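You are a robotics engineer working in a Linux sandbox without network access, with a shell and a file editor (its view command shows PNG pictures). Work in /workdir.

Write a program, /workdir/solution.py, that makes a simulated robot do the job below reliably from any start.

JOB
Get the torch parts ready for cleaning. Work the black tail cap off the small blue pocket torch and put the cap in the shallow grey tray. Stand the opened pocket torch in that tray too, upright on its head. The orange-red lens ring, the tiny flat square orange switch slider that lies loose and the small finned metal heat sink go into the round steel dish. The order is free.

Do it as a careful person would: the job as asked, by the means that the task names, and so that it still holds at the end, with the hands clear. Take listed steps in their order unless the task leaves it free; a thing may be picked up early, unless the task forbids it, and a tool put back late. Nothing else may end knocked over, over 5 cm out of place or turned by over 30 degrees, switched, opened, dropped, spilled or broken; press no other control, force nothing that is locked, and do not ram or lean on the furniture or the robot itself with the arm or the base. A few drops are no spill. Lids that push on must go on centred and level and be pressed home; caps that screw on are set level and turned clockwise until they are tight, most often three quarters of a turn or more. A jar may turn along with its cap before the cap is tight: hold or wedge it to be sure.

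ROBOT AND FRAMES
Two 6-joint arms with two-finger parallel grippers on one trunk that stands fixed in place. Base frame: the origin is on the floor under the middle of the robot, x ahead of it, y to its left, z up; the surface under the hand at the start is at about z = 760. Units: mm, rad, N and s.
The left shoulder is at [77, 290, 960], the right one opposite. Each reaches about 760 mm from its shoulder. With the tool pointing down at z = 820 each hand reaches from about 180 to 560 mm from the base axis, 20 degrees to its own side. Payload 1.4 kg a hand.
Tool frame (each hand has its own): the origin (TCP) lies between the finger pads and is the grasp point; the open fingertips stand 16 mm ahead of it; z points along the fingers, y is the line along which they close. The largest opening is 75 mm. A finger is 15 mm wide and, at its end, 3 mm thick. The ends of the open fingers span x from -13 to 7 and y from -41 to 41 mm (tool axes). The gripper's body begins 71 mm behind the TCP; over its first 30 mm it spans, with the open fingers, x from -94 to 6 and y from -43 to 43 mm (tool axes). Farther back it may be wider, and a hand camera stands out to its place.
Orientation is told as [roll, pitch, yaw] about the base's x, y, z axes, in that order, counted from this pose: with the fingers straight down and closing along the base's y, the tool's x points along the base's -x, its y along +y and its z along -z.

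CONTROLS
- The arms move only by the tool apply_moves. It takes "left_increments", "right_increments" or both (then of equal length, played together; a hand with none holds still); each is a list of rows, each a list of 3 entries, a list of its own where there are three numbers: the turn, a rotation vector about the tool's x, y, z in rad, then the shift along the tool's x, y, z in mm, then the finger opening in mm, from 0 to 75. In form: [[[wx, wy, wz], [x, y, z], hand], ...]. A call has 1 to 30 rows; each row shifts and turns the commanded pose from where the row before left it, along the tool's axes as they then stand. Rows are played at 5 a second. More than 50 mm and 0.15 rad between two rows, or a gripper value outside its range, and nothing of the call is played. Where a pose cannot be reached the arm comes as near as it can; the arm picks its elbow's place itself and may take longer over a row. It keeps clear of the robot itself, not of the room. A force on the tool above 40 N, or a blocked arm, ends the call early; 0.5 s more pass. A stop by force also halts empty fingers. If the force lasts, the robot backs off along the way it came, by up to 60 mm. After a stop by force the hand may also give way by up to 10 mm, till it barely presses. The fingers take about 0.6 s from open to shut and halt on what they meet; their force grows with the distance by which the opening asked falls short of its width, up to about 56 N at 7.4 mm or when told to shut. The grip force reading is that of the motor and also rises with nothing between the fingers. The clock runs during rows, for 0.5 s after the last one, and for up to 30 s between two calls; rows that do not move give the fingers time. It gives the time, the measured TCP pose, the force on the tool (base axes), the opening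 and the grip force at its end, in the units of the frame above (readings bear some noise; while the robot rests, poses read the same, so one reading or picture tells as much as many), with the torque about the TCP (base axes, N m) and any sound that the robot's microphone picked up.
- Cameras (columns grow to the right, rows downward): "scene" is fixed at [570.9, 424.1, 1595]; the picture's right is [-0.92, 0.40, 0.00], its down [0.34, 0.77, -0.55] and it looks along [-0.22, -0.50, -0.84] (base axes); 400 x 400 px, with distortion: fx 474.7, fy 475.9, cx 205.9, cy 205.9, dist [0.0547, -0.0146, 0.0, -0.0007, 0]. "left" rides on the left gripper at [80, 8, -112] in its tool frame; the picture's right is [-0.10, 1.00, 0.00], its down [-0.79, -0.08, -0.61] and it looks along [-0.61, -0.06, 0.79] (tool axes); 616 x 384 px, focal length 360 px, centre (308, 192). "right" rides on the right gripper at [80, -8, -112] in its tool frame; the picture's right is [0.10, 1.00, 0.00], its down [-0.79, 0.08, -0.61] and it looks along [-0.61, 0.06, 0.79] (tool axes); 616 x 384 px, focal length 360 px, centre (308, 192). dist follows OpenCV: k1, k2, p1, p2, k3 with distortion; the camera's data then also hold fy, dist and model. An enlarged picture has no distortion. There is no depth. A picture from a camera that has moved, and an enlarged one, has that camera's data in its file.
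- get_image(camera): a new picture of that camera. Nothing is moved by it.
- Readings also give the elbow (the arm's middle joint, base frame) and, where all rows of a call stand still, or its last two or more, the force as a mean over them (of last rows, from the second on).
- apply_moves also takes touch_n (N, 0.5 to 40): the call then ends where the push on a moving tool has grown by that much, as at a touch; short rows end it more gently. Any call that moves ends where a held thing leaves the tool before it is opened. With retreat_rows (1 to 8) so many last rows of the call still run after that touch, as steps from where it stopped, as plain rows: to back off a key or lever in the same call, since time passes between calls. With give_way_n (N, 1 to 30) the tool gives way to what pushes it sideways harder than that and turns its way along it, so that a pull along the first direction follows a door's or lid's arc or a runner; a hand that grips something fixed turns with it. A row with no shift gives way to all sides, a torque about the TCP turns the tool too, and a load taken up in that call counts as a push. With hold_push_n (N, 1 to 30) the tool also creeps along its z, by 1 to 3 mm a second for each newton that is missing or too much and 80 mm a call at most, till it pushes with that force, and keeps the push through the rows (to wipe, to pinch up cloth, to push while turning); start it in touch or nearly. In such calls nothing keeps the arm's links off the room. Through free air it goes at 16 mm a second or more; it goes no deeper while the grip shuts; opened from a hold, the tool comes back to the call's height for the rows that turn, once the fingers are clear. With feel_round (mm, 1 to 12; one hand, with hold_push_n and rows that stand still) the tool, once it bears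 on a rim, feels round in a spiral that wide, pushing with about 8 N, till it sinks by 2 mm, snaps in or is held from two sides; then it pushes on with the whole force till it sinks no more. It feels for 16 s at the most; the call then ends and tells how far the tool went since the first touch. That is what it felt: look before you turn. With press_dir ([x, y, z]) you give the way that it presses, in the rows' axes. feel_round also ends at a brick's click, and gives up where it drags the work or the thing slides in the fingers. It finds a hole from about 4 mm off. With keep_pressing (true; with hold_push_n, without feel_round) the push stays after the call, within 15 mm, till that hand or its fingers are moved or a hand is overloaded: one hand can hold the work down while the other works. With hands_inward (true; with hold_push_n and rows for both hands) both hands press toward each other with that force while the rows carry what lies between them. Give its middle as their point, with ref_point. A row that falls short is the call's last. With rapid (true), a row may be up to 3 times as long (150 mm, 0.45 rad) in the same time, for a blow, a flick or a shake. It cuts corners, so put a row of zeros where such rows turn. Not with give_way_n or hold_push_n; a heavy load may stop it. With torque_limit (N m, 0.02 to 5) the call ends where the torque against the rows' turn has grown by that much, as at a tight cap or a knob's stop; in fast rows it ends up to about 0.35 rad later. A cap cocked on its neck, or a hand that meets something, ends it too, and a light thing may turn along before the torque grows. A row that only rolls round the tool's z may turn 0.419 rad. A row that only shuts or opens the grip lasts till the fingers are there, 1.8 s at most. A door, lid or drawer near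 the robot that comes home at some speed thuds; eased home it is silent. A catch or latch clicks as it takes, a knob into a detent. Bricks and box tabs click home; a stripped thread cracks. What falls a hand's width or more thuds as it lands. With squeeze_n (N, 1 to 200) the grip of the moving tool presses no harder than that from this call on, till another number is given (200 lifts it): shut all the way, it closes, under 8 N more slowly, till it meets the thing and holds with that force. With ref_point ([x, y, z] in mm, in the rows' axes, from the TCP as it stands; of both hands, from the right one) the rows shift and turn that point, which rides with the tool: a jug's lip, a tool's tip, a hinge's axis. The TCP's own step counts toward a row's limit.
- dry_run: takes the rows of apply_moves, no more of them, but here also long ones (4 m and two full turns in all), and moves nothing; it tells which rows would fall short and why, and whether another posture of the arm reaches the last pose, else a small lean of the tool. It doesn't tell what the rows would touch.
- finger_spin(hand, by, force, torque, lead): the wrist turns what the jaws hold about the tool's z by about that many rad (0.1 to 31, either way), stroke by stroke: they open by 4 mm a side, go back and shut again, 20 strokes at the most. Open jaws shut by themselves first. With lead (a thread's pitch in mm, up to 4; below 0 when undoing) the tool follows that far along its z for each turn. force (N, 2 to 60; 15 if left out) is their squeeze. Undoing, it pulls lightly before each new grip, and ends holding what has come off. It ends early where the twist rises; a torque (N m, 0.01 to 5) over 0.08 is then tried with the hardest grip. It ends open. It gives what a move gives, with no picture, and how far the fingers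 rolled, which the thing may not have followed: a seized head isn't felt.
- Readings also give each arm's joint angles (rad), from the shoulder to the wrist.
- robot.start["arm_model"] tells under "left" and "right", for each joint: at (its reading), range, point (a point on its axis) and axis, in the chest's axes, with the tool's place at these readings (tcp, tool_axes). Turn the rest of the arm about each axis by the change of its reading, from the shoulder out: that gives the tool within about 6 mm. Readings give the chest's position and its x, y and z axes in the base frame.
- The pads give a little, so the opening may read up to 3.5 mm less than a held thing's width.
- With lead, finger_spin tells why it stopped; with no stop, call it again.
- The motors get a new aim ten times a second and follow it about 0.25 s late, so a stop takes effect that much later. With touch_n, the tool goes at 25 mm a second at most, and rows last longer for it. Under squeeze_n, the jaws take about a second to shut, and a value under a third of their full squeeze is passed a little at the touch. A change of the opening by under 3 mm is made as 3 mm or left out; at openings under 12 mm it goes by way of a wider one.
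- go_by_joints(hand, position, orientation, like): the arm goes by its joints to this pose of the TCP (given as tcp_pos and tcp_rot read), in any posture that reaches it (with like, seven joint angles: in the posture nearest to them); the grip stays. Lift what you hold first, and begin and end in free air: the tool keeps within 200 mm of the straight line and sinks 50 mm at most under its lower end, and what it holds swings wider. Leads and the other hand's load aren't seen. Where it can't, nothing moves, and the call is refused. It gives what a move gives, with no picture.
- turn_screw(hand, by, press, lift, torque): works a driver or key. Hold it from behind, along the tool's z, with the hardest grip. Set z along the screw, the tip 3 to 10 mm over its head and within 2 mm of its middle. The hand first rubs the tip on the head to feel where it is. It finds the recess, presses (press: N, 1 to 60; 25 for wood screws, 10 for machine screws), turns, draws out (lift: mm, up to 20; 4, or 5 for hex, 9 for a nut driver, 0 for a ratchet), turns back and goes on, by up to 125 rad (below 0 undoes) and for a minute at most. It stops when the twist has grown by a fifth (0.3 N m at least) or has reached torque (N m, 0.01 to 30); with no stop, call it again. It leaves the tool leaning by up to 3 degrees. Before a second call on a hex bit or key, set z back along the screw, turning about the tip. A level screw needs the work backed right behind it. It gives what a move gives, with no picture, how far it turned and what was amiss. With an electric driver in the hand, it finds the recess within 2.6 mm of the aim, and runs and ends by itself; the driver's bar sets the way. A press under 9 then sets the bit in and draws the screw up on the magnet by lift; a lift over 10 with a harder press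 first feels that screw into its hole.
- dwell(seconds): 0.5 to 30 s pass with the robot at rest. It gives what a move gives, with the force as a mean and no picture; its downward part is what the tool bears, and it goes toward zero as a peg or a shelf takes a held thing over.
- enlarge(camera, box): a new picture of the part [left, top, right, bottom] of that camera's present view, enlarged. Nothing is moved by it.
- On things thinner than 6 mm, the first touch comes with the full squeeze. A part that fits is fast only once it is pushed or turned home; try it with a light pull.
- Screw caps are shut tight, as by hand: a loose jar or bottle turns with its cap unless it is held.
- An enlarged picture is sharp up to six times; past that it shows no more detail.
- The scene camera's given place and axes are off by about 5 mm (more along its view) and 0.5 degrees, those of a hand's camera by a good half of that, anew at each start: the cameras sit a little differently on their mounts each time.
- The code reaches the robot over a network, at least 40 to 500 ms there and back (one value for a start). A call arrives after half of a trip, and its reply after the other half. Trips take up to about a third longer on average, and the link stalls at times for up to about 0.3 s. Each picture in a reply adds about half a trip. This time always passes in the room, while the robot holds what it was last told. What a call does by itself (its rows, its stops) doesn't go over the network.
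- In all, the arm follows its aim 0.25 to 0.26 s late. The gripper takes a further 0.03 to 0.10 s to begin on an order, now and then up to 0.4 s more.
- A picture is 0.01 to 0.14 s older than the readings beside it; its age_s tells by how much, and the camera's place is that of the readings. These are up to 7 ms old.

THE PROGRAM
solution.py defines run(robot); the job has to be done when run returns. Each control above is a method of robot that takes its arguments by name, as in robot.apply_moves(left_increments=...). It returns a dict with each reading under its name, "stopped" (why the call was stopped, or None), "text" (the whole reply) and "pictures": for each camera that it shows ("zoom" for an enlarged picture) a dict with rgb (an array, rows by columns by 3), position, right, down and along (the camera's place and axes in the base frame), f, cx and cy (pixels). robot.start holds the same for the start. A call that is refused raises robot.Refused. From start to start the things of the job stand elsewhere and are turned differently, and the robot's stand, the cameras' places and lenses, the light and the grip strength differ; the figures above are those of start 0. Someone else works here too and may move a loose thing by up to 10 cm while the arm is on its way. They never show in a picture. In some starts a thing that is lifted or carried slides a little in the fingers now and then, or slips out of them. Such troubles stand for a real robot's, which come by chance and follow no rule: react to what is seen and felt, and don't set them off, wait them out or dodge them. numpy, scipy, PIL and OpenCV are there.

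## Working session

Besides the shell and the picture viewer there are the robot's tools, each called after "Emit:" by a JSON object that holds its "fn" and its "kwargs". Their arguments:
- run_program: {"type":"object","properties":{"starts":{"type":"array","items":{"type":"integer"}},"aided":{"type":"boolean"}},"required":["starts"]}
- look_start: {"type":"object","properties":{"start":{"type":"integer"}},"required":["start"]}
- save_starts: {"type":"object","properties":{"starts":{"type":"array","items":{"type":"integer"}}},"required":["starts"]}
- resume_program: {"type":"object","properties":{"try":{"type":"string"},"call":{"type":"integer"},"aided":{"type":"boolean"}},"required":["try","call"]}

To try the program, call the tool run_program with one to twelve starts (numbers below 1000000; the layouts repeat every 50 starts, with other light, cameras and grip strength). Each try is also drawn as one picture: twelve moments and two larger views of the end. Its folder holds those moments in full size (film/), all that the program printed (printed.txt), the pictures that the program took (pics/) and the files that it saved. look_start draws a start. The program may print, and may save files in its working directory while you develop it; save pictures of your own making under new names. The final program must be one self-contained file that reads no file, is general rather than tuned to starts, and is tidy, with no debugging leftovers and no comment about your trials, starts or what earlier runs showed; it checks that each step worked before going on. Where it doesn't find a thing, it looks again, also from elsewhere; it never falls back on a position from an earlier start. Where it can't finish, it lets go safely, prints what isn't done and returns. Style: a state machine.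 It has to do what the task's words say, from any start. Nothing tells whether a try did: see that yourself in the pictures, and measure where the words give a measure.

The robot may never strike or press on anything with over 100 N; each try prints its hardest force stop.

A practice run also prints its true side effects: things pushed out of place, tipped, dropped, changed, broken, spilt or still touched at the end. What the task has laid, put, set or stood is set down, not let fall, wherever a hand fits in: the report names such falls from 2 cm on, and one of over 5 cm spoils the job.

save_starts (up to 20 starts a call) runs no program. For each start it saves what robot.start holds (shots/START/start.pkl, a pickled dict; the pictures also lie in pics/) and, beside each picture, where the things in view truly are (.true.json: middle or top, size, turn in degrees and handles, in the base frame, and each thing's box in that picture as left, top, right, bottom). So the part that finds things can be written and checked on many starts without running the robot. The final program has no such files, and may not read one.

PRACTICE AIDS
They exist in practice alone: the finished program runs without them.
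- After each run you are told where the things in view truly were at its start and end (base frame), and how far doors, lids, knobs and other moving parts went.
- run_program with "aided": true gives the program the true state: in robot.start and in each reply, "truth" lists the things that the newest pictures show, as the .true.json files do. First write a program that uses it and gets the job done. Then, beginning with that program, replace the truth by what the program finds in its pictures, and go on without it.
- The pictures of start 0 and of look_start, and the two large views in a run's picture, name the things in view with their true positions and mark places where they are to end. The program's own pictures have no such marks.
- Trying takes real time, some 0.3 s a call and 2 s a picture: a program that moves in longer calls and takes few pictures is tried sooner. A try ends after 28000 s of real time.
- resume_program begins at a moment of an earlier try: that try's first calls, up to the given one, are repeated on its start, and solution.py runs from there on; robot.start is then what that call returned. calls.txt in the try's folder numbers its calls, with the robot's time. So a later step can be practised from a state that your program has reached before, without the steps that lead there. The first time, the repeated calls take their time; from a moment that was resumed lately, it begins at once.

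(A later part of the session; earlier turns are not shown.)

```bash
cd /workdir/dev; cat p0_head.py p1_view.py
```

```text
"""Get the torch parts ready for cleaning.

Poses are (position, rotation matrix) in the base frame, in mm and rad.
"""
from collections import Counter, defaultdict, namedtuple
from itertools import product

import cv2
import numpy as np
from scipy import ndimage
from scipy.spatial.transform import Rotation

TABLE = 760.0
CRUISE = TABLE + 135.0
UP = np.array([0.0, 0.0, 1.0])
DOWNWARD = np.diag([-1.0, 1.0, -1.0])
deg = np.radians


class Trouble(Exception):
    """A step did not work out."""


# ---------------------------------------------------------------- geometry

def unit(v):
    v = np.asarray(v, float)
    return v / (np.linalg.norm(v, axis=-1, keepdims=True) + 1e-12)


def turn(vector):
    """Rotation matrix of a rotation vector."""
    return cv2.Rodrigues(np.asarray(vector, float))[0]


def turn_vector(matrix):
    return Rotation.from_matrix(matrix).as_rotvec()


def swing(a, b):
    """The smallest rotation that takes direction a to direction b."""
    a, b = unit(a), unit(b)
    return turn(unit(np.cross(a, b)) * angle_between(a, b))


def angle_between(a, b):
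    return float(np.arccos(np.clip(unit(a) @ unit(b), -1, 1)))


def heading(v):
    return float(np.arctan2(v[1], v[0]))


def level(azimuth):
    return np.array([np.cos(azimuth), np.sin(azimuth), 0.0])


def wrapped(angle, period=2 * np.pi):
    return (angle + period / 2) % period - period / 2


def circle(radius, z, count=48):
    a = np.linspace(0, 2 * np.pi, count, endpoint=False)
    return np.c_[radius * np.cos(a), radius * np.sin(a), np.full(count, float(z))]


def rounded_rectangle(length, width, radius, z):
    rim = circle(radius, z, 16) @ turn(UP * np.pi / 16).T
    return rim + np.sign(rim) * [length / 2 - radius, width / 2 - radius, 0]


def flat_distance(a, b):
    return float(np.hypot(a[0] - b[0], a[1] - b[1]))


class Fit:
    """Where a thing's foot is, how it is turned, and how well a picture confirms that."""

    def __init__(self, p, R=np.eye(3), support=0.0, shown=0.0):
        self.p, self.R, self.support, self.shown = np.asarray(p, float), R, support, shown

    def place(self, points):
        return np.asarray(points, float) @ self.R.T + self.p

    def local(self, points):
        return (points - self.p) @ self.R

    def carrying(self, inner):
        """The pose of something whose pose is given in this one's frame."""
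        return Fit(self.place(inner.p), self.R @ inner.R)

    @property
    def axis(self):
        return self.R[:, 2]

    @property
    def yaw(self):
        return heading(self.R[:, 0])


def best_fit(fits):
    return max(fits, key=lambda fit: fit.support)

# ---------------------------------------------------------------- pictures

class View:
    """A colour-balanced picture with its pinhole camera and the pixels that may be used."""

    def __init__(self, rgb, eye, axes, f, centre, usable=None):
        self.eye, self.axes, self.f, self.centre = np.asarray(eye, float), axes, f, np.asarray(centre, float)
        self.usable = np.ones(rgb.shape[:2], bool) if usable is None else usable
        self.rgb = self.balanced(rgb.astype(np.float32))
        r, g, b = cv2.split(cv2.GaussianBlur(self.rgb, (0, 0), 0.8))
        grey = (r + g + b) / 3
        self.channels = {"orange": r - g, "blue": b - r, "dark": -25 * np.log(grey + 15),
                         "any": 50 * np.log(grey + 15)}
        self.grey = grey
        redness, blueness = (r - g) / (r + g + 30), (b - r) / (b + r + 15)
        self.colours = {"orange": (redness > 0.11) & (r - g > 1.2 * (g - b)) & self.usable,
                        "blue": (blueness > 0.2) & (blueness < 0.62) & (b > 1.2 * g) & (g > r) & self.usable,
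                        "dark": (grey < 52) & (blueness < 0.25) & self.usable}

    def balanced(self, rgb):
        """Scales the colours so that the light table top is a neutral grey of fixed brightness."""
        pixels = rgb[::3, ::3][self.usable[::3, ::3]]
        if len(pixels) < 20:
            return rgb
        light = pixels.min(axis=1)
        low, high = np.percentile(light, [60, 90])
        white = np.median(pixels[(light >= low) & (light <= high)], axis=0) + 1
        return rgb * np.float32(160 / white)

    def project(self, points):
        seen = (np.asarray(points, float) - self.eye) @ self.axes
        return self.f * seen[..., :2] / np.maximum(seen[..., 2:], 1.0) + self.centre - 0.5

    def ray(self, pixel):
        xy = (np.asarray(pixel, float) + 0.5 - self.centre) / self.f
        return np.concatenate([xy, np.ones_like(xy[..., :1])], axis=-1) @ self.axes.T

    def at_height(self, pixel, z):
        ray = self.ray(pixel)
        return self.eye + ray * ((z - self.eye[2]) / np.minimum(ray[..., 2:], -1e-3))

    def pixels_per_mm(self, point):
        return self.f / max((np.asarray(point) - self.eye) @ self.axes[:, 2], 1.0)

    @staticmethod
    def sample(image, pixels):
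        return ndimage.map_coordinates(image, [pixels[..., 1], pixels[..., 0]], order=1, cval=0.0)

    def shows(self, pixels):
        return ndimage.map_coordinates(self.usable, [pixels[..., 1], pixels[..., 0]], order=0, cval=False)

    def hide(self, shape, fit):
        """Takes a known thing out of all further searches."""
        pixels = self.project(fit.place(shape.hull + 4 * unit(shape.hull - shape.middle)))
        self.usable = cv2.fillConvexPoly(np.uint8(self.usable), cv2.convexHull(np.int32(pixels)), 0) > 0
        self.colours = {name: pixels & self.usable for name, pixels in self.colours.items()}

    def find_edges(self, pixels, outward, channel, reach):
        """Offset and strength of the best edge within reach of each pixel, along its outward normal."""
        steps = np.arange(-int(reach) - 2, int(reach) + 3)
        line = pixels[:, None] + steps[None, :, None] * outward[:, None]
        sideways = (outward[:, ::-1] * [1, -1])[:, None]
        profile = sum(self.sample(self.channels[channel], line + k * sideways) for k in (-1.5, 0, 1.5)) / 3
        drop = profile[:, :-2] - profile[:, 2:]
        if channel == "any":
            drop = np.abs(drop)
        shown = self.shows(line)
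        drop = drop * (shown[:, :-2] & shown[:, 2:])
        left, middle, right = drop[:, :-2], drop[:, 1:-1], drop[:, 2:]
        peaks = np.where((middle >= left) & (middle >= right), middle, 0)
        best = np.argmax(np.sqrt(np.maximum(peaks, 0)) * np.exp(-0.5 * (steps[2:-2] / reach) ** 2), axis=1)
        a, b, c = (m[np.arange(len(best)), best] for m in (left, middle, right))
        offset = steps[2:-2][best] + np.clip(0.5 * (c - a) / np.maximum(2 * b - a - c, 1e-6), -0.5, 0.5)
        strength = np.clip((peaks[np.arange(len(best)), best] - 3) / 7, 0, 1)
        return offset, strength, shown[:, len(steps) // 2]


def camera_axes(picture):
    return Rotation.from_matrix(np.array([picture["right"], picture["down"], picture["along"]]).T).as_matrix()


# ---------------------------------------------------------------- shapes

def along_polygon(corners, spacing):
    """Evenly spread points on a closed polygon, with their tangents."""
    sides = np.roll(corners, -1, axis=0) - corners
    ends = np.r_[0, np.cumsum(np.linalg.norm(sides, axis=1))]
    places = np.arange(spacing / 2, ends[-1], spacing)
    side = np.searchsorted(ends, places) - 1
    tangents = unit(sides[side])
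    return corners[side] + tangents * (places - ends[side])[:, None], tangents


class Shape:
    """A thing's form over its foot: the points of its hull, the channel that shows it and its distinct yaws."""

    def __init__(self, hull, channel, yaws=(0.0,)):
        self.hull, self.channel, self.yaws = np.vstack(hull), channel, yaws
        self.top = self.hull[:, 2].max()
        self.radius = float(np.linalg.norm(self.hull[:, :2], axis=1).max())
        self.middle = UP * self.top / 2
        self.thing, self.posture = self, Fit(np.zeros(3))

    @property
    def round(self):
        return len(self.yaws) == 1

    def gaps(self, points):
        """How far the points stay clear of the thing."""
        return np.maximum(np.hypot(points[:, 0], points[:, 1]) - self.radius,
                          np.abs(points[:, 2] - self.top / 2) - self.top / 2)


class Solid(Shape):
    """A convex thing, seen by its silhouette."""

    def __init__(self, hull, channel, spacing, yaws=(0.0,)):
        super().__init__(hull, channel, yaws)
        self.spacing = spacing

    def silhouette(self, eye):
        seen = (self.hull - eye) @ swing(UP, self.middle - eye)
        order = cv2.convexHull(np.float32(1000 * seen[:, :2] / np.maximum(seen[:, 2:], 1.0)), returnPoints=False)
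        return self.hull[order[:, 0]]

    def outline(self, eye):
        """Stretches of visible edge: (channel, points, tangents, directions to the outer side)."""
        points, tangents = along_polygon(self.silhouette(eye), self.spacing)
        return [(self.channel, points, tangents, unit(points - self.middle))]

    def patches(self, eye):
        """Convex point sets to paint in this order, each with whether it has the thing's colour."""
        return [(self.hull, True)]


class Ring(Solid):
    """An open ring: the silhouette, and the rim of the hole."""

    def __init__(self, outer, inner, height):
        super().__init__([circle(outer - 0.6, 0), circle(outer, 0.55 * height), circle(outer - 0.4, height)],
                         "orange", 2.0)
        self.hole = circle(inner, height)

    def outline(self, eye):
        near = self.hole[unit(self.hole[:, :2]) @ unit(eye[:2]) > 0.3]
        return super().outline(eye) + [("orange", near, unit(np.cross(UP, near)), -unit(near * [1, 1, 0]))]

    def patches(self, eye):
        fall = (self.hole - eye) * self.hole[0, 2] / max(eye[2] - self.hole[0, 2], 1.0) * [0.7, 0.7, 0]
        lens = np.vstack([self.hole, self.hole - fall])
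        inside = np.hypot(*lens[:, :2].T) < np.hypot(*self.hole[0, :2]) + 0.01
        inside &= np.hypot(*(lens + fall.mean(axis=0))[:, :2].T) < np.hypot(*self.hole[0, :2]) + 0.5
        return [(self.hull, True)] + ([(lens[inside], False)] if inside.sum() > 2 else [])


class Torch(Shape):
    """The pocket torch, as a profile turned about its axis: z runs from its head to its tail."""

    HEIGHTS = np.array([0.0, 12.0, 18.5, 32.0, 75.9, 76.0, 92.0])
    RADII = np.array([17.5, 17.2, 17.2, 11.8, 12.0, 12.35, 12.35])
    BLUE_FROM, BARREL_END, CAP_END, BORE = 12.0, 76.0, 92.0, 8.25

    def __init__(self, capped):
        self.rings = [circle(r, z, 24) for z, r in zip(self.HEIGHTS, self.RADII)]
        super().__init__(self.rings if capped else self.rings[:-1], "blue")
        self.capped, self.middle = capped, UP * 42.0

    def width(self, z):
        return np.interp(z, self.HEIGHTS, self.RADII)

    def crosses(self, points, directions, low, high):
        """Whether rays from these points pass through the torch between two heights."""
        path = points[:, None] + directions[:, None] * np.arange(1.5, 110, 1.5)[None, :, None]
        z = path[..., 2]
        return ((z > low) & (z < high) & (np.hypot(path[..., 0], path[..., 1]) < self.width(z) - 0.25)).any(axis=1)

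    def flanks(self, eye, low, high):
        z = np.arange(low, high, 1.5)
        r, slope = self.width(z), self.width(z + 0.05) * 10 - self.width(z - 0.05) * 10
        cosine = (r - slope * (z - eye[2])) / max(np.hypot(*eye[:2]), 1e-6)
        z, r, slope, cosine = (np.tile(v[np.abs(cosine) < 1], 2) for v in (z, r, slope, cosine))
        azimuth = heading(eye) + np.arccos(cosine) * np.repeat([1, -1], len(z) // 2)
        outward = np.c_[np.cos(azimuth), np.sin(azimuth), np.zeros(len(z))]
        return outward * r[:, None] + UP * z[:, None], unit(outward * slope[:, None] + UP), outward

    def hoop(self, z, radius, outer_side):
        points = circle(radius, z, 60)
        outward = unit(points * [1, 1, 0])
        return points, np.cross(UP, outward), outward * outer_side[0] + UP * outer_side[1]

    def outline(self, eye):
        low, high = self.BLUE_FROM, self.BARREL_END
        parts = [("blue", self.flanks(eye, low + 1, high - 1), (low, high)),
                 ("blue", self.hoop(low, self.width(low), (0, -1)), None),
                 ("blue", self.hoop(self.HEIGHTS[2], self.RADII[2], (1, 0)), (0, self.top))]
        if self.capped:
            parts += [("blue", self.hoop(high, self.RADII[-1], (0, 1)), None),
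                      ("dark", self.flanks(eye, high + 1.5, self.top - 1), (0, self.top)),
                      ("dark", self.hoop(self.top - 0.3, self.RADII[-1] - 0.3, (0, 1)), (0, self.top))]
        else:
            parts += [("blue", self.hoop(high, self.width(high - 1), (0, 1)), (0, self.top))]
        stretches = []
        for channel, (points, tangents, outward), backdrop in parts:
            sight = unit(points - eye)
            keep = ~self.crosses(points, -sight, 0, self.top)
            if backdrop:
                keep &= ~self.crosses(points, sight, *backdrop)
            else:
                keep &= np.sum(unit(points * [1, 1, 0]) * sight, axis=1) < -0.15
            stretches.append((channel, points[keep], tangents[keep], outward[keep]))
        if not self.capped and eye[2] > high + 0.3 * np.hypot(*eye[:2]):
            stretches.append(("dark", *self.hoop(high, self.BORE, (1, 0))))
        return stretches

    def patches(self, eye):
        bands = [(np.vstack(self.rings[i:i + 2]), 0 < i < 4) for i in (0, 1, 2, 3) + ((5,) if self.capped else ())]
        if not self.capped:
            bands.append((circle(self.BORE, self.top, 24), False))
        return bands if eye[2] > self.middle[2] else bands[::-1]


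class Vessel(Solid):
    """A dish or tray, seen by the two edges of its rim, the edge of its floor and its silhouette."""

    grain = 1.2

    def __init__(self, outer, inner, floor, wall, yaws):
        super().__init__([outer] + wall, "any", 3.0, yaws)
        self.floor, self.mouth = floor[0, 2], inner
        self.rims = [along_polygon(rim, self.spacing) for rim in (outer, inner)]
        self.floor_edge = along_polygon(floor, self.spacing)

    def holds(self, points):
        """How far inside the mouth these points lie, seen from above."""
        inward = np.cross(UP, unit(np.roll(self.mouth, -1, axis=0) - self.mouth))
        return (points @ inward.T - np.sum(self.mouth * inward, axis=1)).min(axis=-1)

    def gaps(self, points):
        return np.maximum(np.abs(self.holds(points) + 1.5) - 1.5, points[:, 2] - self.top)

    def outline(self, eye):
        points, tangents = self.floor_edge
        open_to_view = self.holds(points + (eye - points) * (self.top - self.floor) / (eye[2] - self.floor)) > 0
        wall, along = along_polygon(self.silhouette(eye), self.spacing)
        low = wall[:, 2] < self.top - 3
        edges = self.rims + [(points[open_to_view], tangents[open_to_view]), (wall[low], along[low])]
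        return [("any", points, tangents, unit(points - self.middle)) for points, tangents in edges]


class HeatSink(Shape):
    """A plate with upright fins that run along its y."""
< truncated lines 355-403 >
... deg(yaws))
        self.thing, self.posture = thing, posture

    @property
    def grain(self):
        return self.thing.grain

    def gaps(self, points):
        return self.thing.gaps(self.posture.local(points))

    def outline(self, eye):
        return [(channel, self.posture.place(points), tangents @ self.posture.R.T, outward @ self.posture.R.T)
                for channel, points, tangents, outward in self.thing.outline(self.posture.local(eye))]

    def patches(self, eye):
        return [(self.posture.place(points), coloured)
                for points, coloured in self.thing.patches(self.posture.local(eye))]


class Fingertips:
    """The ends of both fingers, in the tool frame, at a given opening."""

    END, CORNER = 16.0, 5.0
    EDGE = np.array([[CORNER, 5.0, 4.0], [CORNER, 2.9, END - 0.8], [CORNER, 1.8, END], [CORNER, 0, END - 0.8],
                     [CORNER - 11, 0, END - 0.8]])

    def __init__(self, opening):
        self.opening = opening

    def outline(self, eye):
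        points, tangents = along_polygon(self.EDGE, 0.4)
        keep = np.abs(tangents @ unit(self.EDGE[0] - self.EDGE[-1])) < 0.999
        points, tangents = points[keep], tangents[keep]
        outward = points - self.EDGE.mean(axis=0)
        return [("dark", (points + [0, self.opening / 2, 0]) * side, tangents * side, outward * side)
                for side in ([1, 1, 1], [1, -1, 1])]


SLIDER = Solid([rounded_rectangle(14, 9, 0.8, 0.3), rounded_rectangle(14, 9, 0.8, 2.7)], "orange", 0.7,
               deg([0, 45, 90, 135]))
CAP = Solid([circle(12.35, 0.3), circle(12.35, 15.7)], "dark", 1.0)
RING = Ring(25.0, 22.0, 11.0)
CAPPED_TORCH, OPEN_TORCH = Torch(True), Torch(False)
HEAT_SINK = HeatSink()
DISH = Vessel(circle(49.3, 40.5), circle(47.3, 40.5), circle(20, 5.5),
              [circle(47.3, 28), circle(43.7, 16), circle(32.3, 6), circle(20, 0)], [0.0])
TRAY = Vessel(rounded_rectangle(200, 150, 11, 24.5), rounded_rectangle(194, 144, 8, 24.5),
              rounded_rectangle(188, 138, 8, 4), [rounded_rectangle(196, 146, 11, 0.5)], deg(np.arange(0, 180, 2)))

# The forms in which each thing can rest, the usual one first.
FORMS = {thing: [thing] for thing in (SLIDER, CAP, RING, CAPPED_TORCH, OPEN_TORCH, HEAT_SINK, DISH, TRAY)}
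FORMS[CAP].append(Tipped(CAP, [0, 90, 0], range(0, 180, 20)))
FORMS[CAPPED_TORCH].append(Tipped(CAPPED_TORCH, [0, 94, 0], range(0, 360, 12)))
FORMS[OPEN_TORCH].append(Tipped(OPEN_TORCH, [0, 95, 0], range(0, 360, 12)))
FORMS[HEAT_SINK] += [Tipped(HEAT_SINK, rotation, range(0, span, 4))
                     for rotation, span in (([90, 0, 0], 360), ([0, 90, 0], 360), ([0, 180, 0], 180))]


# ---------------------------------------------------------------- fitting shapes to pictures

def edge_residuals(view, shape, fit, reach):
    """For the shape's outline: how far the picture's edges lie off, how clear they are, and the Jacobian."""
    found = []
    for channel, points, tangents, outward in shape.outline(fit.local(view.eye)):
        if len(points) == 0:
            continue
        places = fit.place(points)
        pixels = view.project(places)
        normal = unit(view.project(fit.place(points + 0.1 * tangents)) - pixels)[:, ::-1] * [1, -1]
        side = np.sum(normal * (view.project(fit.place(points + 0.1 * outward)) - pixels), axis=1)
        normal *= np.where(side < 0, -1, 1)[:, None]
        offset, strength, shown = view.find_edges(pixels, normal, channel, reach)
        seen = (places - view.eye) @ view.axes
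        depth = np.maximum(seen[:, 2:], 1.0)
        slope = np.c_[normal, -np.sum(normal * seen[:, :2], axis=1, keepdims=True) / depth] @ view.axes.T
        slope *= view.f / depth
        found.append((offset, strength, shown, np.c_[slope, np.cross(places - fit.p, slope)]))
    return [np.concatenate(column) for column in zip(*found)]


def refine(view, shape, guess, spread, reach_mm=4.0, prior=None):
    """Fits the shape's outline to the picture's edges.

    spread says how far the pose may lie from the prior: along x, y, z (mm), and about them (rad).
    """
    prior = prior or guess
    fit, stiffness = Fit(guess.p, guess.R), np.diag(1 / np.square(spread))
    scale = view.pixels_per_mm(guess.p)
    tolerance = max(1.0, 0.3 * scale)
    for reach in np.geomspace(max(reach_mm * scale, 3), 2 * tolerance + 1, 8):
        offset, strength, shown, jacobian = edge_residuals(view, shape, fit, reach)
        away = np.r_[fit.p - prior.p, turn_vector(fit.R @ prior.R.T)]
        step = np.zeros(6)
        for _ in range(4):
            weight = strength / (1 + ((offset - jacobian @ step) / (0.3 * reach)) ** 2)
            weight *= 30 / len(offset) / (0.12 * reach) ** 2
            step = np.linalg.solve(jacobian.T * weight @ jacobian + stiffness,
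                                   jacobian.T * weight @ offset - stiffness @ away)
        fit = Fit(fit.p + step[:3], turn(step[3:]) @ fit.R)
    offset, strength, shown, _ = edge_residuals(view, shape, fit, 2 * tolerance + 1)
    agreeing = (strength > 0.2) & (np.abs(offset) < 1.3 * tolerance)
    return Fit(fit.p, fit.R, agreeing[shown].sum() / max(shown.sum(), 1), shown.mean())


def painted(view, shape, fit):
    """The pixels where the shape's colour should show."""
    mask = np.zeros(view.usable.shape, np.uint8)
    for points, coloured in shape.patches(fit.local(view.eye)):
        hull = cv2.convexHull(np.int32(np.clip(view.project(fit.place(points)), -4000, 4000) * 8))
        cv2.fillConvexPoly(mask, hull, int(coloured), shift=3)
    return mask > 0


def colour_match(view, shape, fit):
    """Overlap, from 0 to 1, of the shape's colour as expected and as seen in and round it."""
    expected = painted(view, shape, fit) & view.usable
    margin = 2 * int(3 * min(view.pixels_per_mm(fit.p), 10)) + 3
    around = cv2.dilate(expected.astype(np.uint8), np.ones((margin, margin), np.uint8)) > 0
    seen = view.colours[shape.channel] & around
    return (seen & expected).sum() / max((seen | expected).sum(), 1)


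def moved_to_pixel(view, shape, fit, pixel, on_table):
    """The fit shifted, over the table or across the view, so that its middle shows at the pixel."""
    middle = fit.place(shape.middle)
    if on_table:
        place = view.at_height(pixel, middle[2])
    else:
        place = view.eye + unit(view.ray(pixel)) * np.linalg.norm(middle - view.eye)
    return Fit(fit.p + place - middle, fit.R)


def centred_on_colour(view, shape, fit, within_mm, on_table):
    """The fit shifted to where its painted shape covers most of its colour."""
    expected = painted(view, shape, fit)
    rows, columns = np.nonzero(expected)
    if len(rows) < 4:
        return fit
    reach = int(min(within_mm * view.pixels_per_mm(fit.p), 150)) + 1
    evidence = np.pad(np.float32(view.colours[shape.channel]) - np.float32(0.4) * view.usable, reach)
    top, bottom, left, right = rows.min(), rows.max() + 1, columns.min(), columns.max() + 1
    score = cv2.matchTemplate(evidence[top:bottom + 2 * reach, left:right + 2 * reach],
                              np.float32(expected[top:bottom, left:right]), cv2.TM_CCORR)
    shift = np.array(cv2.minMaxLoc(score)[3]) - reach
    return moved_to_pixel(view, shape, fit, view.project(fit.place(shape.middle)) + shift, on_table)


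def find_coloured(view, shape, guess, spread, within_mm, on_table=True):
    """The best fit of a coloured thing near the guess, or None."""
    count, _, stats, middles = cv2.connectedComponentsWithStats(np.uint8(view.colours[shape.channel]))
    seeds = [guess]
    for i in 1 + np.argsort(-stats[1:count, cv2.CC_STAT_AREA])[:40]:
        seed = moved_to_pixel(view, shape, guess, middles[i], on_table)
        if np.linalg.norm(seed.p - guess.p) < within_mm and min(np.linalg.norm(seed.p - s.p) for s in seeds) > 6:
            if 0.15 < stats[i, cv2.CC_STAT_AREA] / max(painted(view, shape, seed).sum(), 1) < 4:
                seeds.append(seed)
    best, best_score = None, 0.0
    for seed in seeds:
        starts = [centred_on_colour(view, shape, Fit(seed.p, seed.R @ turn(UP * yaw)), 20, on_table)
                  for yaw in shape.yaws]
        matches = np.array([colour_match(view, shape, start) for start in starts])
        for start in (starts[i] for i in np.argsort(-matches)[:5] if matches[i] > 0.2):
            fit = refine(view, shape, start, spread, min(5.0, shape.radius / 3))
            fit = refine(view, shape, fit, spread, min(2.0, shape.radius / 6), start)
            match = colour_match(view, shape, fit)
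            plausible = min(match + 0.15, fit.support, fit.shown) > 0.38
            fit.support = (fit.support + match) / 2
            score = fit.support * min(fit.shown + 0.4, 1)
            if plausible and fit.support > 0.46 and score > best_score:
                best, best_score = fit, score
    return best


class Plan:
    """A picture laid out on a frame's xy plane, with the direction of its edges (as a doubled angle)."""

    def __init__(self, view, frame, half, grain):
        self.frame, self.low, self.grain, self.eye = frame, -np.broadcast_to(half, 2), grain, view.eye
        x, y = np.meshgrid(*(np.arange(low, -low, grain) for low in self.low))
        places = frame.place(np.dstack([x, y, np.zeros_like(x)]))
        self.pixels = pixels = view.project(places)
        scale = view.pixels_per_mm(frame.p) * grain
        image = view.sample(cv2.GaussianBlur(view.channels["any"], (0, 0), max(0.4 * scale - 0.4, 0.1)), pixels)
        shown = view.shows(pixels) & ((places - view.eye) @ view.axes[:, 2] > 1)
        self.shown = np.float32(cv2.erode(np.uint8(shown), np.ones((5, 5), np.uint8)))
        gx, gy = (cv2.Sobel(image, cv2.CV_32F, *order) / 8 for order in ((1, 0), (0, 1)))
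        faint = float(1.6 * np.clip(scale, 0.33, 1.0)) ** 2
        self.steepness = np.hypot(gx, gy) * self.shown
        self.field = np.dstack([gx * gx - gy * gy, 2 * gx * gy]) * (self.shown / (gx * gx + gy * gy + faint))[..., None]

    def place(self, cell):
        return self.frame.place(np.r_[self.low + np.asarray(cell, float) * self.grain, 0])

    def cast(self, points):
        """Where points in space show in the plan, in cells."""
        eye = self.frame.local(self.eye)
        sight = self.frame.local(points) - eye
        return ((eye - sight * eye[2] / sight[:, 2:])[:, :2] - self.low) / self.grain

    def match(self, shape, fit, within_mm, unseen_cost):
        """The shift in the plane at which the edges agree best with the fit's outline, and how well they do."""
        points, tangents = (np.vstack([stretch[k] for stretch in shape.outline(fit.local(self.eye))]) for k in (1, 2))
        cells = self.cast(fit.place(points))
        across = unit(self.cast(fit.place(points + 0.1 * tangents)) - cells) @ [1j, -1]
        cells = np.round(cells).astype(int)
        corner = cells.min(axis=0)
        if any(np.ptp(cells, axis=0) >= self.shown.shape[::-1]):
            return np.zeros(3), 0.0
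        columns, rows = (cells - corner).T
        pattern = np.zeros((rows.max() + 1, columns.max() + 1, 3), np.float32)
        np.add.at(pattern, (rows, columns), np.c_[(across ** 2).real, (across ** 2).imag, np.ones(len(rows))])
        pattern /= np.maximum(pattern[..., 2:], 1)
        shown = cv2.matchTemplate(self.shown, pattern[..., 2].copy(), cv2.TM_CCORR)
        score = cv2.matchTemplate(self.field, pattern[..., :2].copy(), cv2.TM_CCORR)
        score /= shown + unseen_cost * (pattern[..., 2].sum() - shown)
        near_x, near_y = (np.abs(np.arange(count) - zero) * self.grain <= reach
                          for count, zero, reach in zip(score.shape[::-1], corner, np.broadcast_to(within_mm, 2)))
        _, top, _, cell = cv2.minMaxLoc(score, np.uint8(np.outer(near_y, near_x)))
        return self.frame.R[:, :2] @ (cell - corner) * self.grain, top


def find_outlined(view, shape, guess, within_mm, yaws, unseen_cost):
    """The best match of a thing's edges on the table near the guess; its support tells how good that is."""
    plan = Plan(view, Fit(guess.p + UP * shape.top), within_mm + shape.radius + 25, shape.grain)
    fits = []
    for yaw in yaws:
        shift, score = plan.match(shape, Fit(guess.p, turn(UP * yaw)), within_mm, unseen_cost)
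        fits.append(Fit(guess.p + shift, turn(UP * yaw), score))
    return best_fit(fits)


def plan_across(view, shape, fit, within_mm):
    """The picture round a thing, laid out square to the line of sight."""
    middle = fit.place(shape.middle)
    return Plan(view, Fit(middle, swing(UP, view.eye - middle)), within_mm + 1.3 * shape.radius + 5, shape.grain)


def find_by_size(view, shape, guess, within_mm, height_doubt):
    """Matches of a thing's edges near the line of sight to the guess, at several distances, the likeliest first."""
    plan, found = plan_across(view, shape, guess, within_mm), []
    for share, yaw in product(np.geomspace(1 / 1.2, 1.2, 13), [0] if shape.round else deg(np.arange(-10, 11, 5))):
        fit = Fit(guess.p + (plan.frame.p - view.eye) * (share - 1), guess.R @ turn(UP * yaw))
        shift, fit.support = plan.match(shape, fit, within_mm, 0.1)
        fit.p += shift * share
        found.append((fit.support / share - 0.01 * ((fit.p - guess.p)[2] / (1 + 1.5 * height_doubt)) ** 2, fit))
    return [fit for _, fit in sorted(found, key=lambda item: -item[0])]


def settled(view, shape, seed):
    """A rough match of a thing's edges, fitted closely and judged anew."""
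    spread = [30, 30, 30, 0.06, 0.06, 0.01]
    fit = refine(view, shape, refine(view, shape, seed, spread, 6.0), spread, 2.0, seed)
    if min(fit.support, fit.shown) < 0.33:
        return Fit(fit.p, fit.R)
    return Fit(fit.p, fit.R, plan_across(view, shape, fit, 5).match(shape, fit, shape.grain, 0.1)[1])


def locate(view, shape, guess, within_mm, height_doubt, known=False):
    """A thing that rests on a level surface near the guess, or None.

    Of a known thing the yaw is about right already, and a small part in view is enough.
    """
    if shape.channel != "any":
        spread = [30, 30, height_doubt, 0.008 * height_doubt, 0.008 * height_doubt, 0.5]
        return find_coloured(view, shape, Fit(guess.p, turn(UP * guess.yaw)), spread, np.linalg.norm(within_mm))
    if not known:
        fit = find_outlined(view, shape, guess, within_mm, shape.yaws, 0.4)
        if flat_distance(fit.p, guess.p) > 30:
            fit = find_outlined(view, shape, fit, 45, shape.yaws, 0.4)
    elif shape is TRAY:
        fit = best_fit(find_outlined(view, shape, Fit(guess.p + UP * z), within_mm,
                                     guess.yaw + deg(np.arange(-10, 11, 2)), 0.1)
                       for z in height_doubt * np.linspace(-3, 3, 5))
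    else:
        seeds = find_by_size(view, shape, guess, within_mm, height_doubt)
        fit = best_fit(settled(view, shape, seed) for seed in seeds[:5]) if shape is DISH else seeds[0]
    return fit if fit.support > (0.55 if known and shape is DISH else 0.44) else None
```

```bash
cd /workdir/dev; sed -n 245,305p p1_view.py; cat p2_hand.py
```

```text
        low = wall[:, 2] < self.top - 3
        edges = self.rims + [(points[open_to_view], tangents[open_to_view]), (wall[low], along[low])]
        return [("any", points, tangents, unit(points - self.middle)) for points, tangents in edges]


class HeatSink(Shape):
    """A plate with upright fins that run along its y."""

    SIZE, FINS, FIN, PLATE = np.array([22.0, 20.0, 13.0]), 7, 1.1, 2.5
    grain = 0.3

    def __init__(self):
        x, y, z = self.SIZE * [0.5, 0.5, 1]
        super().__init__([[a, b, c] for a in (-x, x) for b in (-y, y) for c in (0, z)], "any",
                         deg(np.arange(0, 180, 4)))
        self.fins = np.linspace(-1, 1, self.FINS) * (x - self.FIN / 2)
        flanks = np.add.outer(self.fins, [-self.FIN / 2, self.FIN / 2]).ravel()

        def border(*corners):
            return list(zip(corners, corners[1:] + corners[:1]))

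        self.faces = [(UP, [([a, -y, z], [a, y, z]) for a in flanks]),
                      (-UP, border([-x, -y, 0], [x, -y, 0], [x, y, 0], [-x, y, 0]))]
        for s in (-1, 1):
            end = [([a, s * y, self.PLATE], [a, s * y, z]) for a in flanks]
            end += border([-x, s * y, 0], [x, s * y, 0], [x, s * y, self.PLATE], [-x, s * y, self.PLATE])
            side = border([s * x, -y, 0], [s * x, y, 0], [s * x, y, z], [s * x, -y, z])
            self.faces += [([0, s, 0], end), ([s, 0, 0], side)]

    def gap_ends(self, eye):
        """The fins' upright edges, as far down as they show over the fin in front."""
        _, y, z = self.SIZE * [0.5, 0.5, 1]
        depth = min((self.fins[1] - self.fins[0] - self.FIN) * (eye[2] - z) / (abs(eye[0]) + 1), 4.0)
        return [([a, b, z - depth], [a, b, z]) for a in self.fins for b in (-y, y) if depth > 0 and eye[1] / b < 2]

    def outline(self, eye):
        lines = [(a, b, 3 * abs(unit(eye)[0])) for a, b in np.array(self.gap_ends(eye))]
        for normal, edges in self.faces:
            facing = unit(eye - edges[0][0]) @ normal
            lines += [(a, b, min(1.5 * facing, 1)) for a, b in np.array(edges) if facing > 0.06]
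        stretches = []
        for a, b, density in lines:
            count = int(np.linalg.norm(b - a) * density) + 1
            points = a + np.outer((np.arange(count) + 0.5) / count, b - a)
            tangents = np.tile(unit(b - a), (count, 1))
            stretches.append((points, tangents, np.cross(tangents, eye - points)))
        return [("any", *map(np.vstack, zip(*stretches)))]


class Tipped(Shape):
    """A thing that has been turned over by a rotation vector (in degrees). Its foot is under its middle."""

    def __init__(self, thing, rotation, yaws):
        R = turn(deg(rotation))
        posture = Fit(np.r_[-(R @ thing.middle)[:2], -(thing.hull @ R[2]).min()], R)
        super().__init__([posture.place(thing.hull)], thing.channel, deg(yaws))
        self.thing, self.posture = thing, posture

    @property
    def grain(self):
        return self.thing.grain
# ---------------------------------------------------------------- the arms

class Chain:
    """Kinematics of one arm, from the robot's own model."""

    JOINTS = [0, 1, 3, 4, 5, 6]
    SLACK = np.array([4, 13, 8, 6, 5, 5]) / 1000  # friction stops each joint this far short of its command

    def __init__(self, model, chest):
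        self.q0, self.limits, self.points, axes = (np.array(model[key], float)[self.JOINTS]
                                                   for key in ("at", "range", "point", "axis"))
        self.points, self.axes = self.points + chest, unit(axes)
        self.tcp = np.array(model["tcp"]) + chest
        self.tool = Rotation.from_matrix(np.array(model["tool_axes"]).T).as_matrix()
        self.base = self.points[0] * [1, 1, 0]

    def forward(self, q):
        R, t, axes, points = np.eye(3), np.zeros(3), [], []
        for axis, point, angle in zip(self.axes, self.points, q - self.q0):
            axes.append(R @ axis)
            points.append(R @ point + t)
            joint = turn(axis * angle)
            R, t = R @ joint, t + R @ (point - joint @ point)
        return R @ self.tcp + t, R @ self.tool, np.array(axes), np.array(points)

    def inverse(self, p, R):
        """Joint angles for a pose, and how far they stay from their limits (negative: out of reach)."""
        q = np.array([heading(p - self.base) * self.axes[0, 2], 0.7, 1.4, 0.6, np.pi / 2, 0.0])
        for _ in range(40):
            at, tool, axes, points = self.forward(q)
            error = np.r_[p - at, 200 * turn_vector(R @ tool.T)]
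            if np.linalg.norm(error) < 0.05:
                return q, float(np.minimum(q - self.limits[:, 0], self.limits[:, 1] - q).min())
            jacobian = np.vstack([np.cross(axes, at - points).T, 200 * axes.T])
            step = np.linalg.solve(jacobian.T @ jacobian + 25 * np.eye(6), jacobian.T @ error)
            q = q + step * min(1.0, 0.4 / np.abs(step).max())
        return q, -1.0


def tool_axes(azimuth, lean=0.0, roll=0.0):
    """Fingers down and leaning toward an azimuth, the camera behind them, then rolled about the fingers."""
    return turn(UP * azimuth) @ turn([0, -lean, 0]) @ DOWNWARD @ turn(UP * roll)


def interpolated(start, end, step_mm=30.0, step_rad=0.12):
    (p0, R0), (p1, R1) = start, end
    w = turn_vector(R0.T @ R1)
    count = int(max(1, np.ceil(np.linalg.norm(p1 - p0) / step_mm), np.ceil(np.linalg.norm(w) / step_rad)))
    return [(p0 + (p1 - p0) * k / count, R0 @ turn(w * k / count)) for k in range(1, count + 1)]


def eased(count):
    """Shares of a way, up to the whole of it, in steps that start and end gently."""
    return np.sin(np.linspace(0, np.pi / 2, count + 1)[1:]) ** 1.7


def drawn_back(p, R, height=CRUISE):
    """The position from which the tool comes to p along its fingers, starting at this height."""
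    return p - R[:, 2] * max(height - p[2], 0.0) / max(-R[2, 2], 0.3)


class Rig:
    """The robot, with its newest readings."""

    def __init__(self, robot):
        self.robot, self.start, self.readings = robot, robot.start, robot.start

    def call(self, control, **arguments):
        reply = getattr(self.robot, control)(**arguments)
        if "left_tcp_pos" in reply:
            self.readings = reply
        return reply

    def picture(self, camera, box=None):
        if box is None:
            return self.call("get_image", camera=camera)["pictures"][camera]
        return self.call("enlarge", camera=camera, box=[int(round(v)) for v in box])["pictures"]["zoom"]


def box_round(pixels, size, narrowest):
    """A box of the picture's own proportions that holds the pixels and lies inside the picture."""
    size = np.array(size, float)
    low, high = pixels.min(axis=0), pixels.max(axis=0)
    half = size / 2 * np.clip(((high - low) / size).max(), narrowest, 1.0)
    middle = np.clip((low + high) / 2, half, size - half)
    return np.r_[middle - half, middle + half]


class Hand:
    """One arm with its gripper and camera."""

    OPEN = 75.0
    FINGER = np.array([[5, 0, 16], [5, 3, 16], [-6, 0, 16], [-6, 3, 16], [6, 2, -56], [6, 24, -60],
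                       [-30, 0, -8], [-94, 6, -62], [-94, 24, -62]], float)
    BODY = np.array([[x, y, z] for x in (-94, 6) for y in (-90, 90) for z in (-63, -71)], float)

    def __init__(self, rig, side):
        self.rig, self.side = rig, side
        self.mirror = np.array([1.0, 1.0 if side == "left" else -1.0, 1.0])
        start = rig.start
        self.chain = Chain(start["arm_model"][side], np.array(start["chest position"], float))
        self.asked_opening = min(self.opening, self.OPEN)
        picture = start["pictures"][side]
        self.lens = picture["f"], np.array([picture["cx"], picture["cy"]]), picture["rgb"].shape[1::-1]
        self.camera_axes = self.R.T @ camera_axes(picture)
        self.camera_place = self.R.T @ (picture["position"] - self.p)
        self.camera_shift = np.zeros(3)
        self.trail = np.zeros(6)
        self.load, self.held, self.load_width, self.load_lean = None, None, 0.0, 0.0

    def reading(self, name):
        return np.array(self.rig.readings[f"{self.side}_{name}"], float)

    @property
    def p(self):
        return self.reading("tcp_pos")

    @property
    def R(self):
        return Rotation.from_euler("xyz", self.reading("tcp_rot")).as_matrix() @ DOWNWARD

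    @property
    def pose(self):
        return self.p, self.R

    @property
    def joints(self):
        return self.reading("joint angles")[Chain.JOINTS]

    @property
    def opening(self):
        return float(self.reading("opening"))

    @property
    def carried(self):
        """Where the load is."""
        return Fit(*self.pose).carrying(self.held)

    def resting_point(self, R):
        """The tool's point that lies under the load's middle, level with its lowest point, at this orientation."""
        hull = self.held.place(self.load.hull) @ R.T
        return R.T @ np.r_[(hull.min(axis=0) + hull.max(axis=0))[:2] / 2, hull[:, 2].min()]

    def azimuth(self, point):
        return heading(point - self.chain.base)

    def reaches(self, p, R, spare=0.0):
        """Whether the arm reaches a pose, with so many mm to spare."""
        return self.chain.inverse(p + spare * level(self.azimuth(p)), R)[1] > 0.08

    def run(self, poses, pause=0, **options):
        """Runs through the poses, counted from where the tool is read to be."""
        rows, (p0, R0), start = [], self.pose, self.joints
        for p, R in poses:
            rows.append([turn_vector(R0.T @ R).tolist(), (R0.T @ (p - p0)).tolist(), float(self.asked_opening)])
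            p0, R0 = p, R
        rows += [[[0, 0, 0], [0, 0, 0], float(self.asked_opening)]] * pause
        for first in range(0, len(rows), 30):
            reply = self.rig.call("apply_moves", **{f"{self.side}_increments": rows[first:first + 30]}, **options)
            if reply["stopped"]:
                raise Trouble(f"the {self.side} arm was stopped: {reply['stopped']}")
        moved = self.joints - start
        self.trail = np.where(np.abs(moved) > 0.0035, np.sign(moved) * Chain.SLACK, self.trail)

    def move(self, p, R, within=np.inf):
        """Goes straight to a pose, taking up the joints' slack, and corrects until it is close enough."""
        for _ in range(5):
            (p0, R0), q = self.pose, self.joints
            wanted = self.chain.inverse(p, R)[0] - self.chain.inverse(p0, R0)[0]
            trail = np.where(np.abs(wanted) > 0.0015, np.sign(wanted) * Chain.SLACK, self.trail)
            (here, axes), (lead, lead_axes) = (self.chain.forward(at)[:2] for at in (q, q + trail - self.trail))
            w = turn_vector(R0.T @ R)
            count = 2 + int(max(np.linalg.norm(p - p0) / 20, np.linalg.norm(w) / 0.07,
                                min(np.abs(wanted).max() / 0.06, 12)))
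            self.trail = trail
            self.run([(p0 + (p - p0) * share + lead - here, lead_axes @ axes.T @ R0 @ turn(w * share))
                      for share in eased(count)])
            if np.linalg.norm(self.p - p) < within:
                return

    def travel(self, p, R, within=np.inf, step=35.0):
        """Goes to a distant pose by an even turn of all joints."""
        end, margin = self.chain.inverse(p, R)
        if margin < 0:
            raise Trouble(f"out of the {self.side} arm's reach")
        start = self.joints
        poses = [self.pose]
        for share in eased(int(np.abs(end - start).max() / 0.08) + 2):
            at, tool = self.chain.forward(start + (end - start) * share)[:2]
            at[2] = max(at[2], min(self.p[2], p[2]))
            poses += interpolated(poses[-1], (at, tool), step, 0.14)
        self.run(poses[1:])
        if np.linalg.norm(self.p - p) > within:
            self.move(p, R, within)

    def rise(self):
        """Goes up to the cruising height: straight up where the arm can, else back along the fingers."""
        p, R = self.pose
        if p[2] < CRUISE - 10:
            above = np.r_[p[:2], CRUISE]
            self.move(above if self.reaches(above, R, 30) else drawn_back(p, R), R)

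    def fly(self, p, R):
        """Goes to a distant pose above all that stands on the table."""
        self.rise()
        self.travel(p, R)

    def grip(self, opening, squeeze=200.0):
        self.asked_opening = opening
        self.run([], pause=2, squeeze_n=squeeze)
        return self.opening

    def grasp(self, shape, fit, width, squeeze, lean):
        """Shuts the fingers on a thing of this width, which can be set down with the tool at this lean."""
        self.note_load(fit)
        opening = self.grip(0.0, squeeze)
        if not -4.5 < opening - width < max(2.0, 0.2 * width):
            raise Trouble(f"the {self.side} fingers shut to {opening:.1f} mm instead of {width:.0f}")
        self.load, self.load_width, self.load_lean = shape, opening, lean

    def note_load(self, fit):
        self.held = Fit(self.R.T @ (fit.p - self.p), self.R.T @ fit.R)

    def holds(self):
        return self.load is not None and self.opening > 0.5 * self.load_width

    def check_load(self):
        if not self.holds():
            raise Trouble(f"the {self.side} hand has lost its load")

    def release(self, opening):
        self.load = None
        self.grip(min(opening, self.OPEN))

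    def touch_down(self, distance):
        """Sinks until the tool rests on something, which is expected that far below. Returns whether it does."""
        lowest = self.p[2] - distance - 25
        self.move(self.p - UP * max(distance - 8, 4), self.R)
        for _ in range(12):
            before = self.p[2]
            self.run([], pause=5, hold_push_n=3, press_dir=(self.R.T @ -UP).tolist())
            if self.p[2] < lowest:
                break
            if before - self.p[2] < 1.3:
                return True
        return False

    def calibrate_camera(self):
        """Finds where the camera really sits from the fingertips in its picture. Returns whether that worked."""
        f, centre, size = self.lens
        tips = Fingertips(self.opening)
        points = np.vstack([stretch[1] for stretch in tips.outline(None)])
        seen = (np.vstack([points + 9, points - 9]) - self.camera_place) @ self.camera_axes
        picture = self.rig.picture(self.side, box_round(f * seen[:, :2] / seen[:, 2:] + centre, size, 0.2))
        view = View(picture["rgb"], self.camera_place, self.camera_axes, picture["f"], (picture["cx"], picture["cy"]))
        nominal, spread = Fit(np.zeros(3)), [5, 5, 5, 0.005, 0.005, 0.005]
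        fit = max((refine(view, tips, Fit([x, y, 0]), spread, 4.0, nominal)
                   for x in (-5, 0, 5) for y in (-3, 0, 3)), key=lambda candidate: candidate.support)
        if fit.support < 0.6:
            return False
        self.camera_shift = -fit.p
        return True

    def look(self, at=None, radius=0.0):
        """A view from the hand's camera, enlarged round a point if one is given, with the gripper masked out."""
        f, centre, size = self.lens
        box = None
        if at is not None:
            seen = (self.R.T @ (at - self.p) - self.camera_place - self.camera_shift) @ self.camera_axes
            box = box_round(f * (seen[:2] + [[-radius], [radius]]) / max(seen[2], 1.0) + centre, size, 0.25)
        picture = self.rig.picture(self.side, box)
        axes = camera_axes(picture)
        R = axes @ self.camera_axes.T
        centre = np.array([picture["cx"], picture["cy"]])
        hidden = np.zeros(picture["rgb"].shape[:2], np.uint8)
        finger = self.FINGER + [0, self.opening / 2, 0]
        for part in (finger, finger * [1, -1, 1], self.BODY):
            seen = (part - self.camera_place - self.camera_shift) @ self.camera_axes
            pixels = picture["f"] * seen[:, :2] / seen[:, 2:] + centre
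            cv2.fillConvexPoly(hidden, cv2.convexHull(np.int32(pixels)), 1)
        usable = cv2.dilate(hidden, np.ones((5, 5), np.uint8)) == 0
        return View(picture["rgb"], picture["position"] + R @ self.camera_shift, axes, picture["f"], centre, usable)
```

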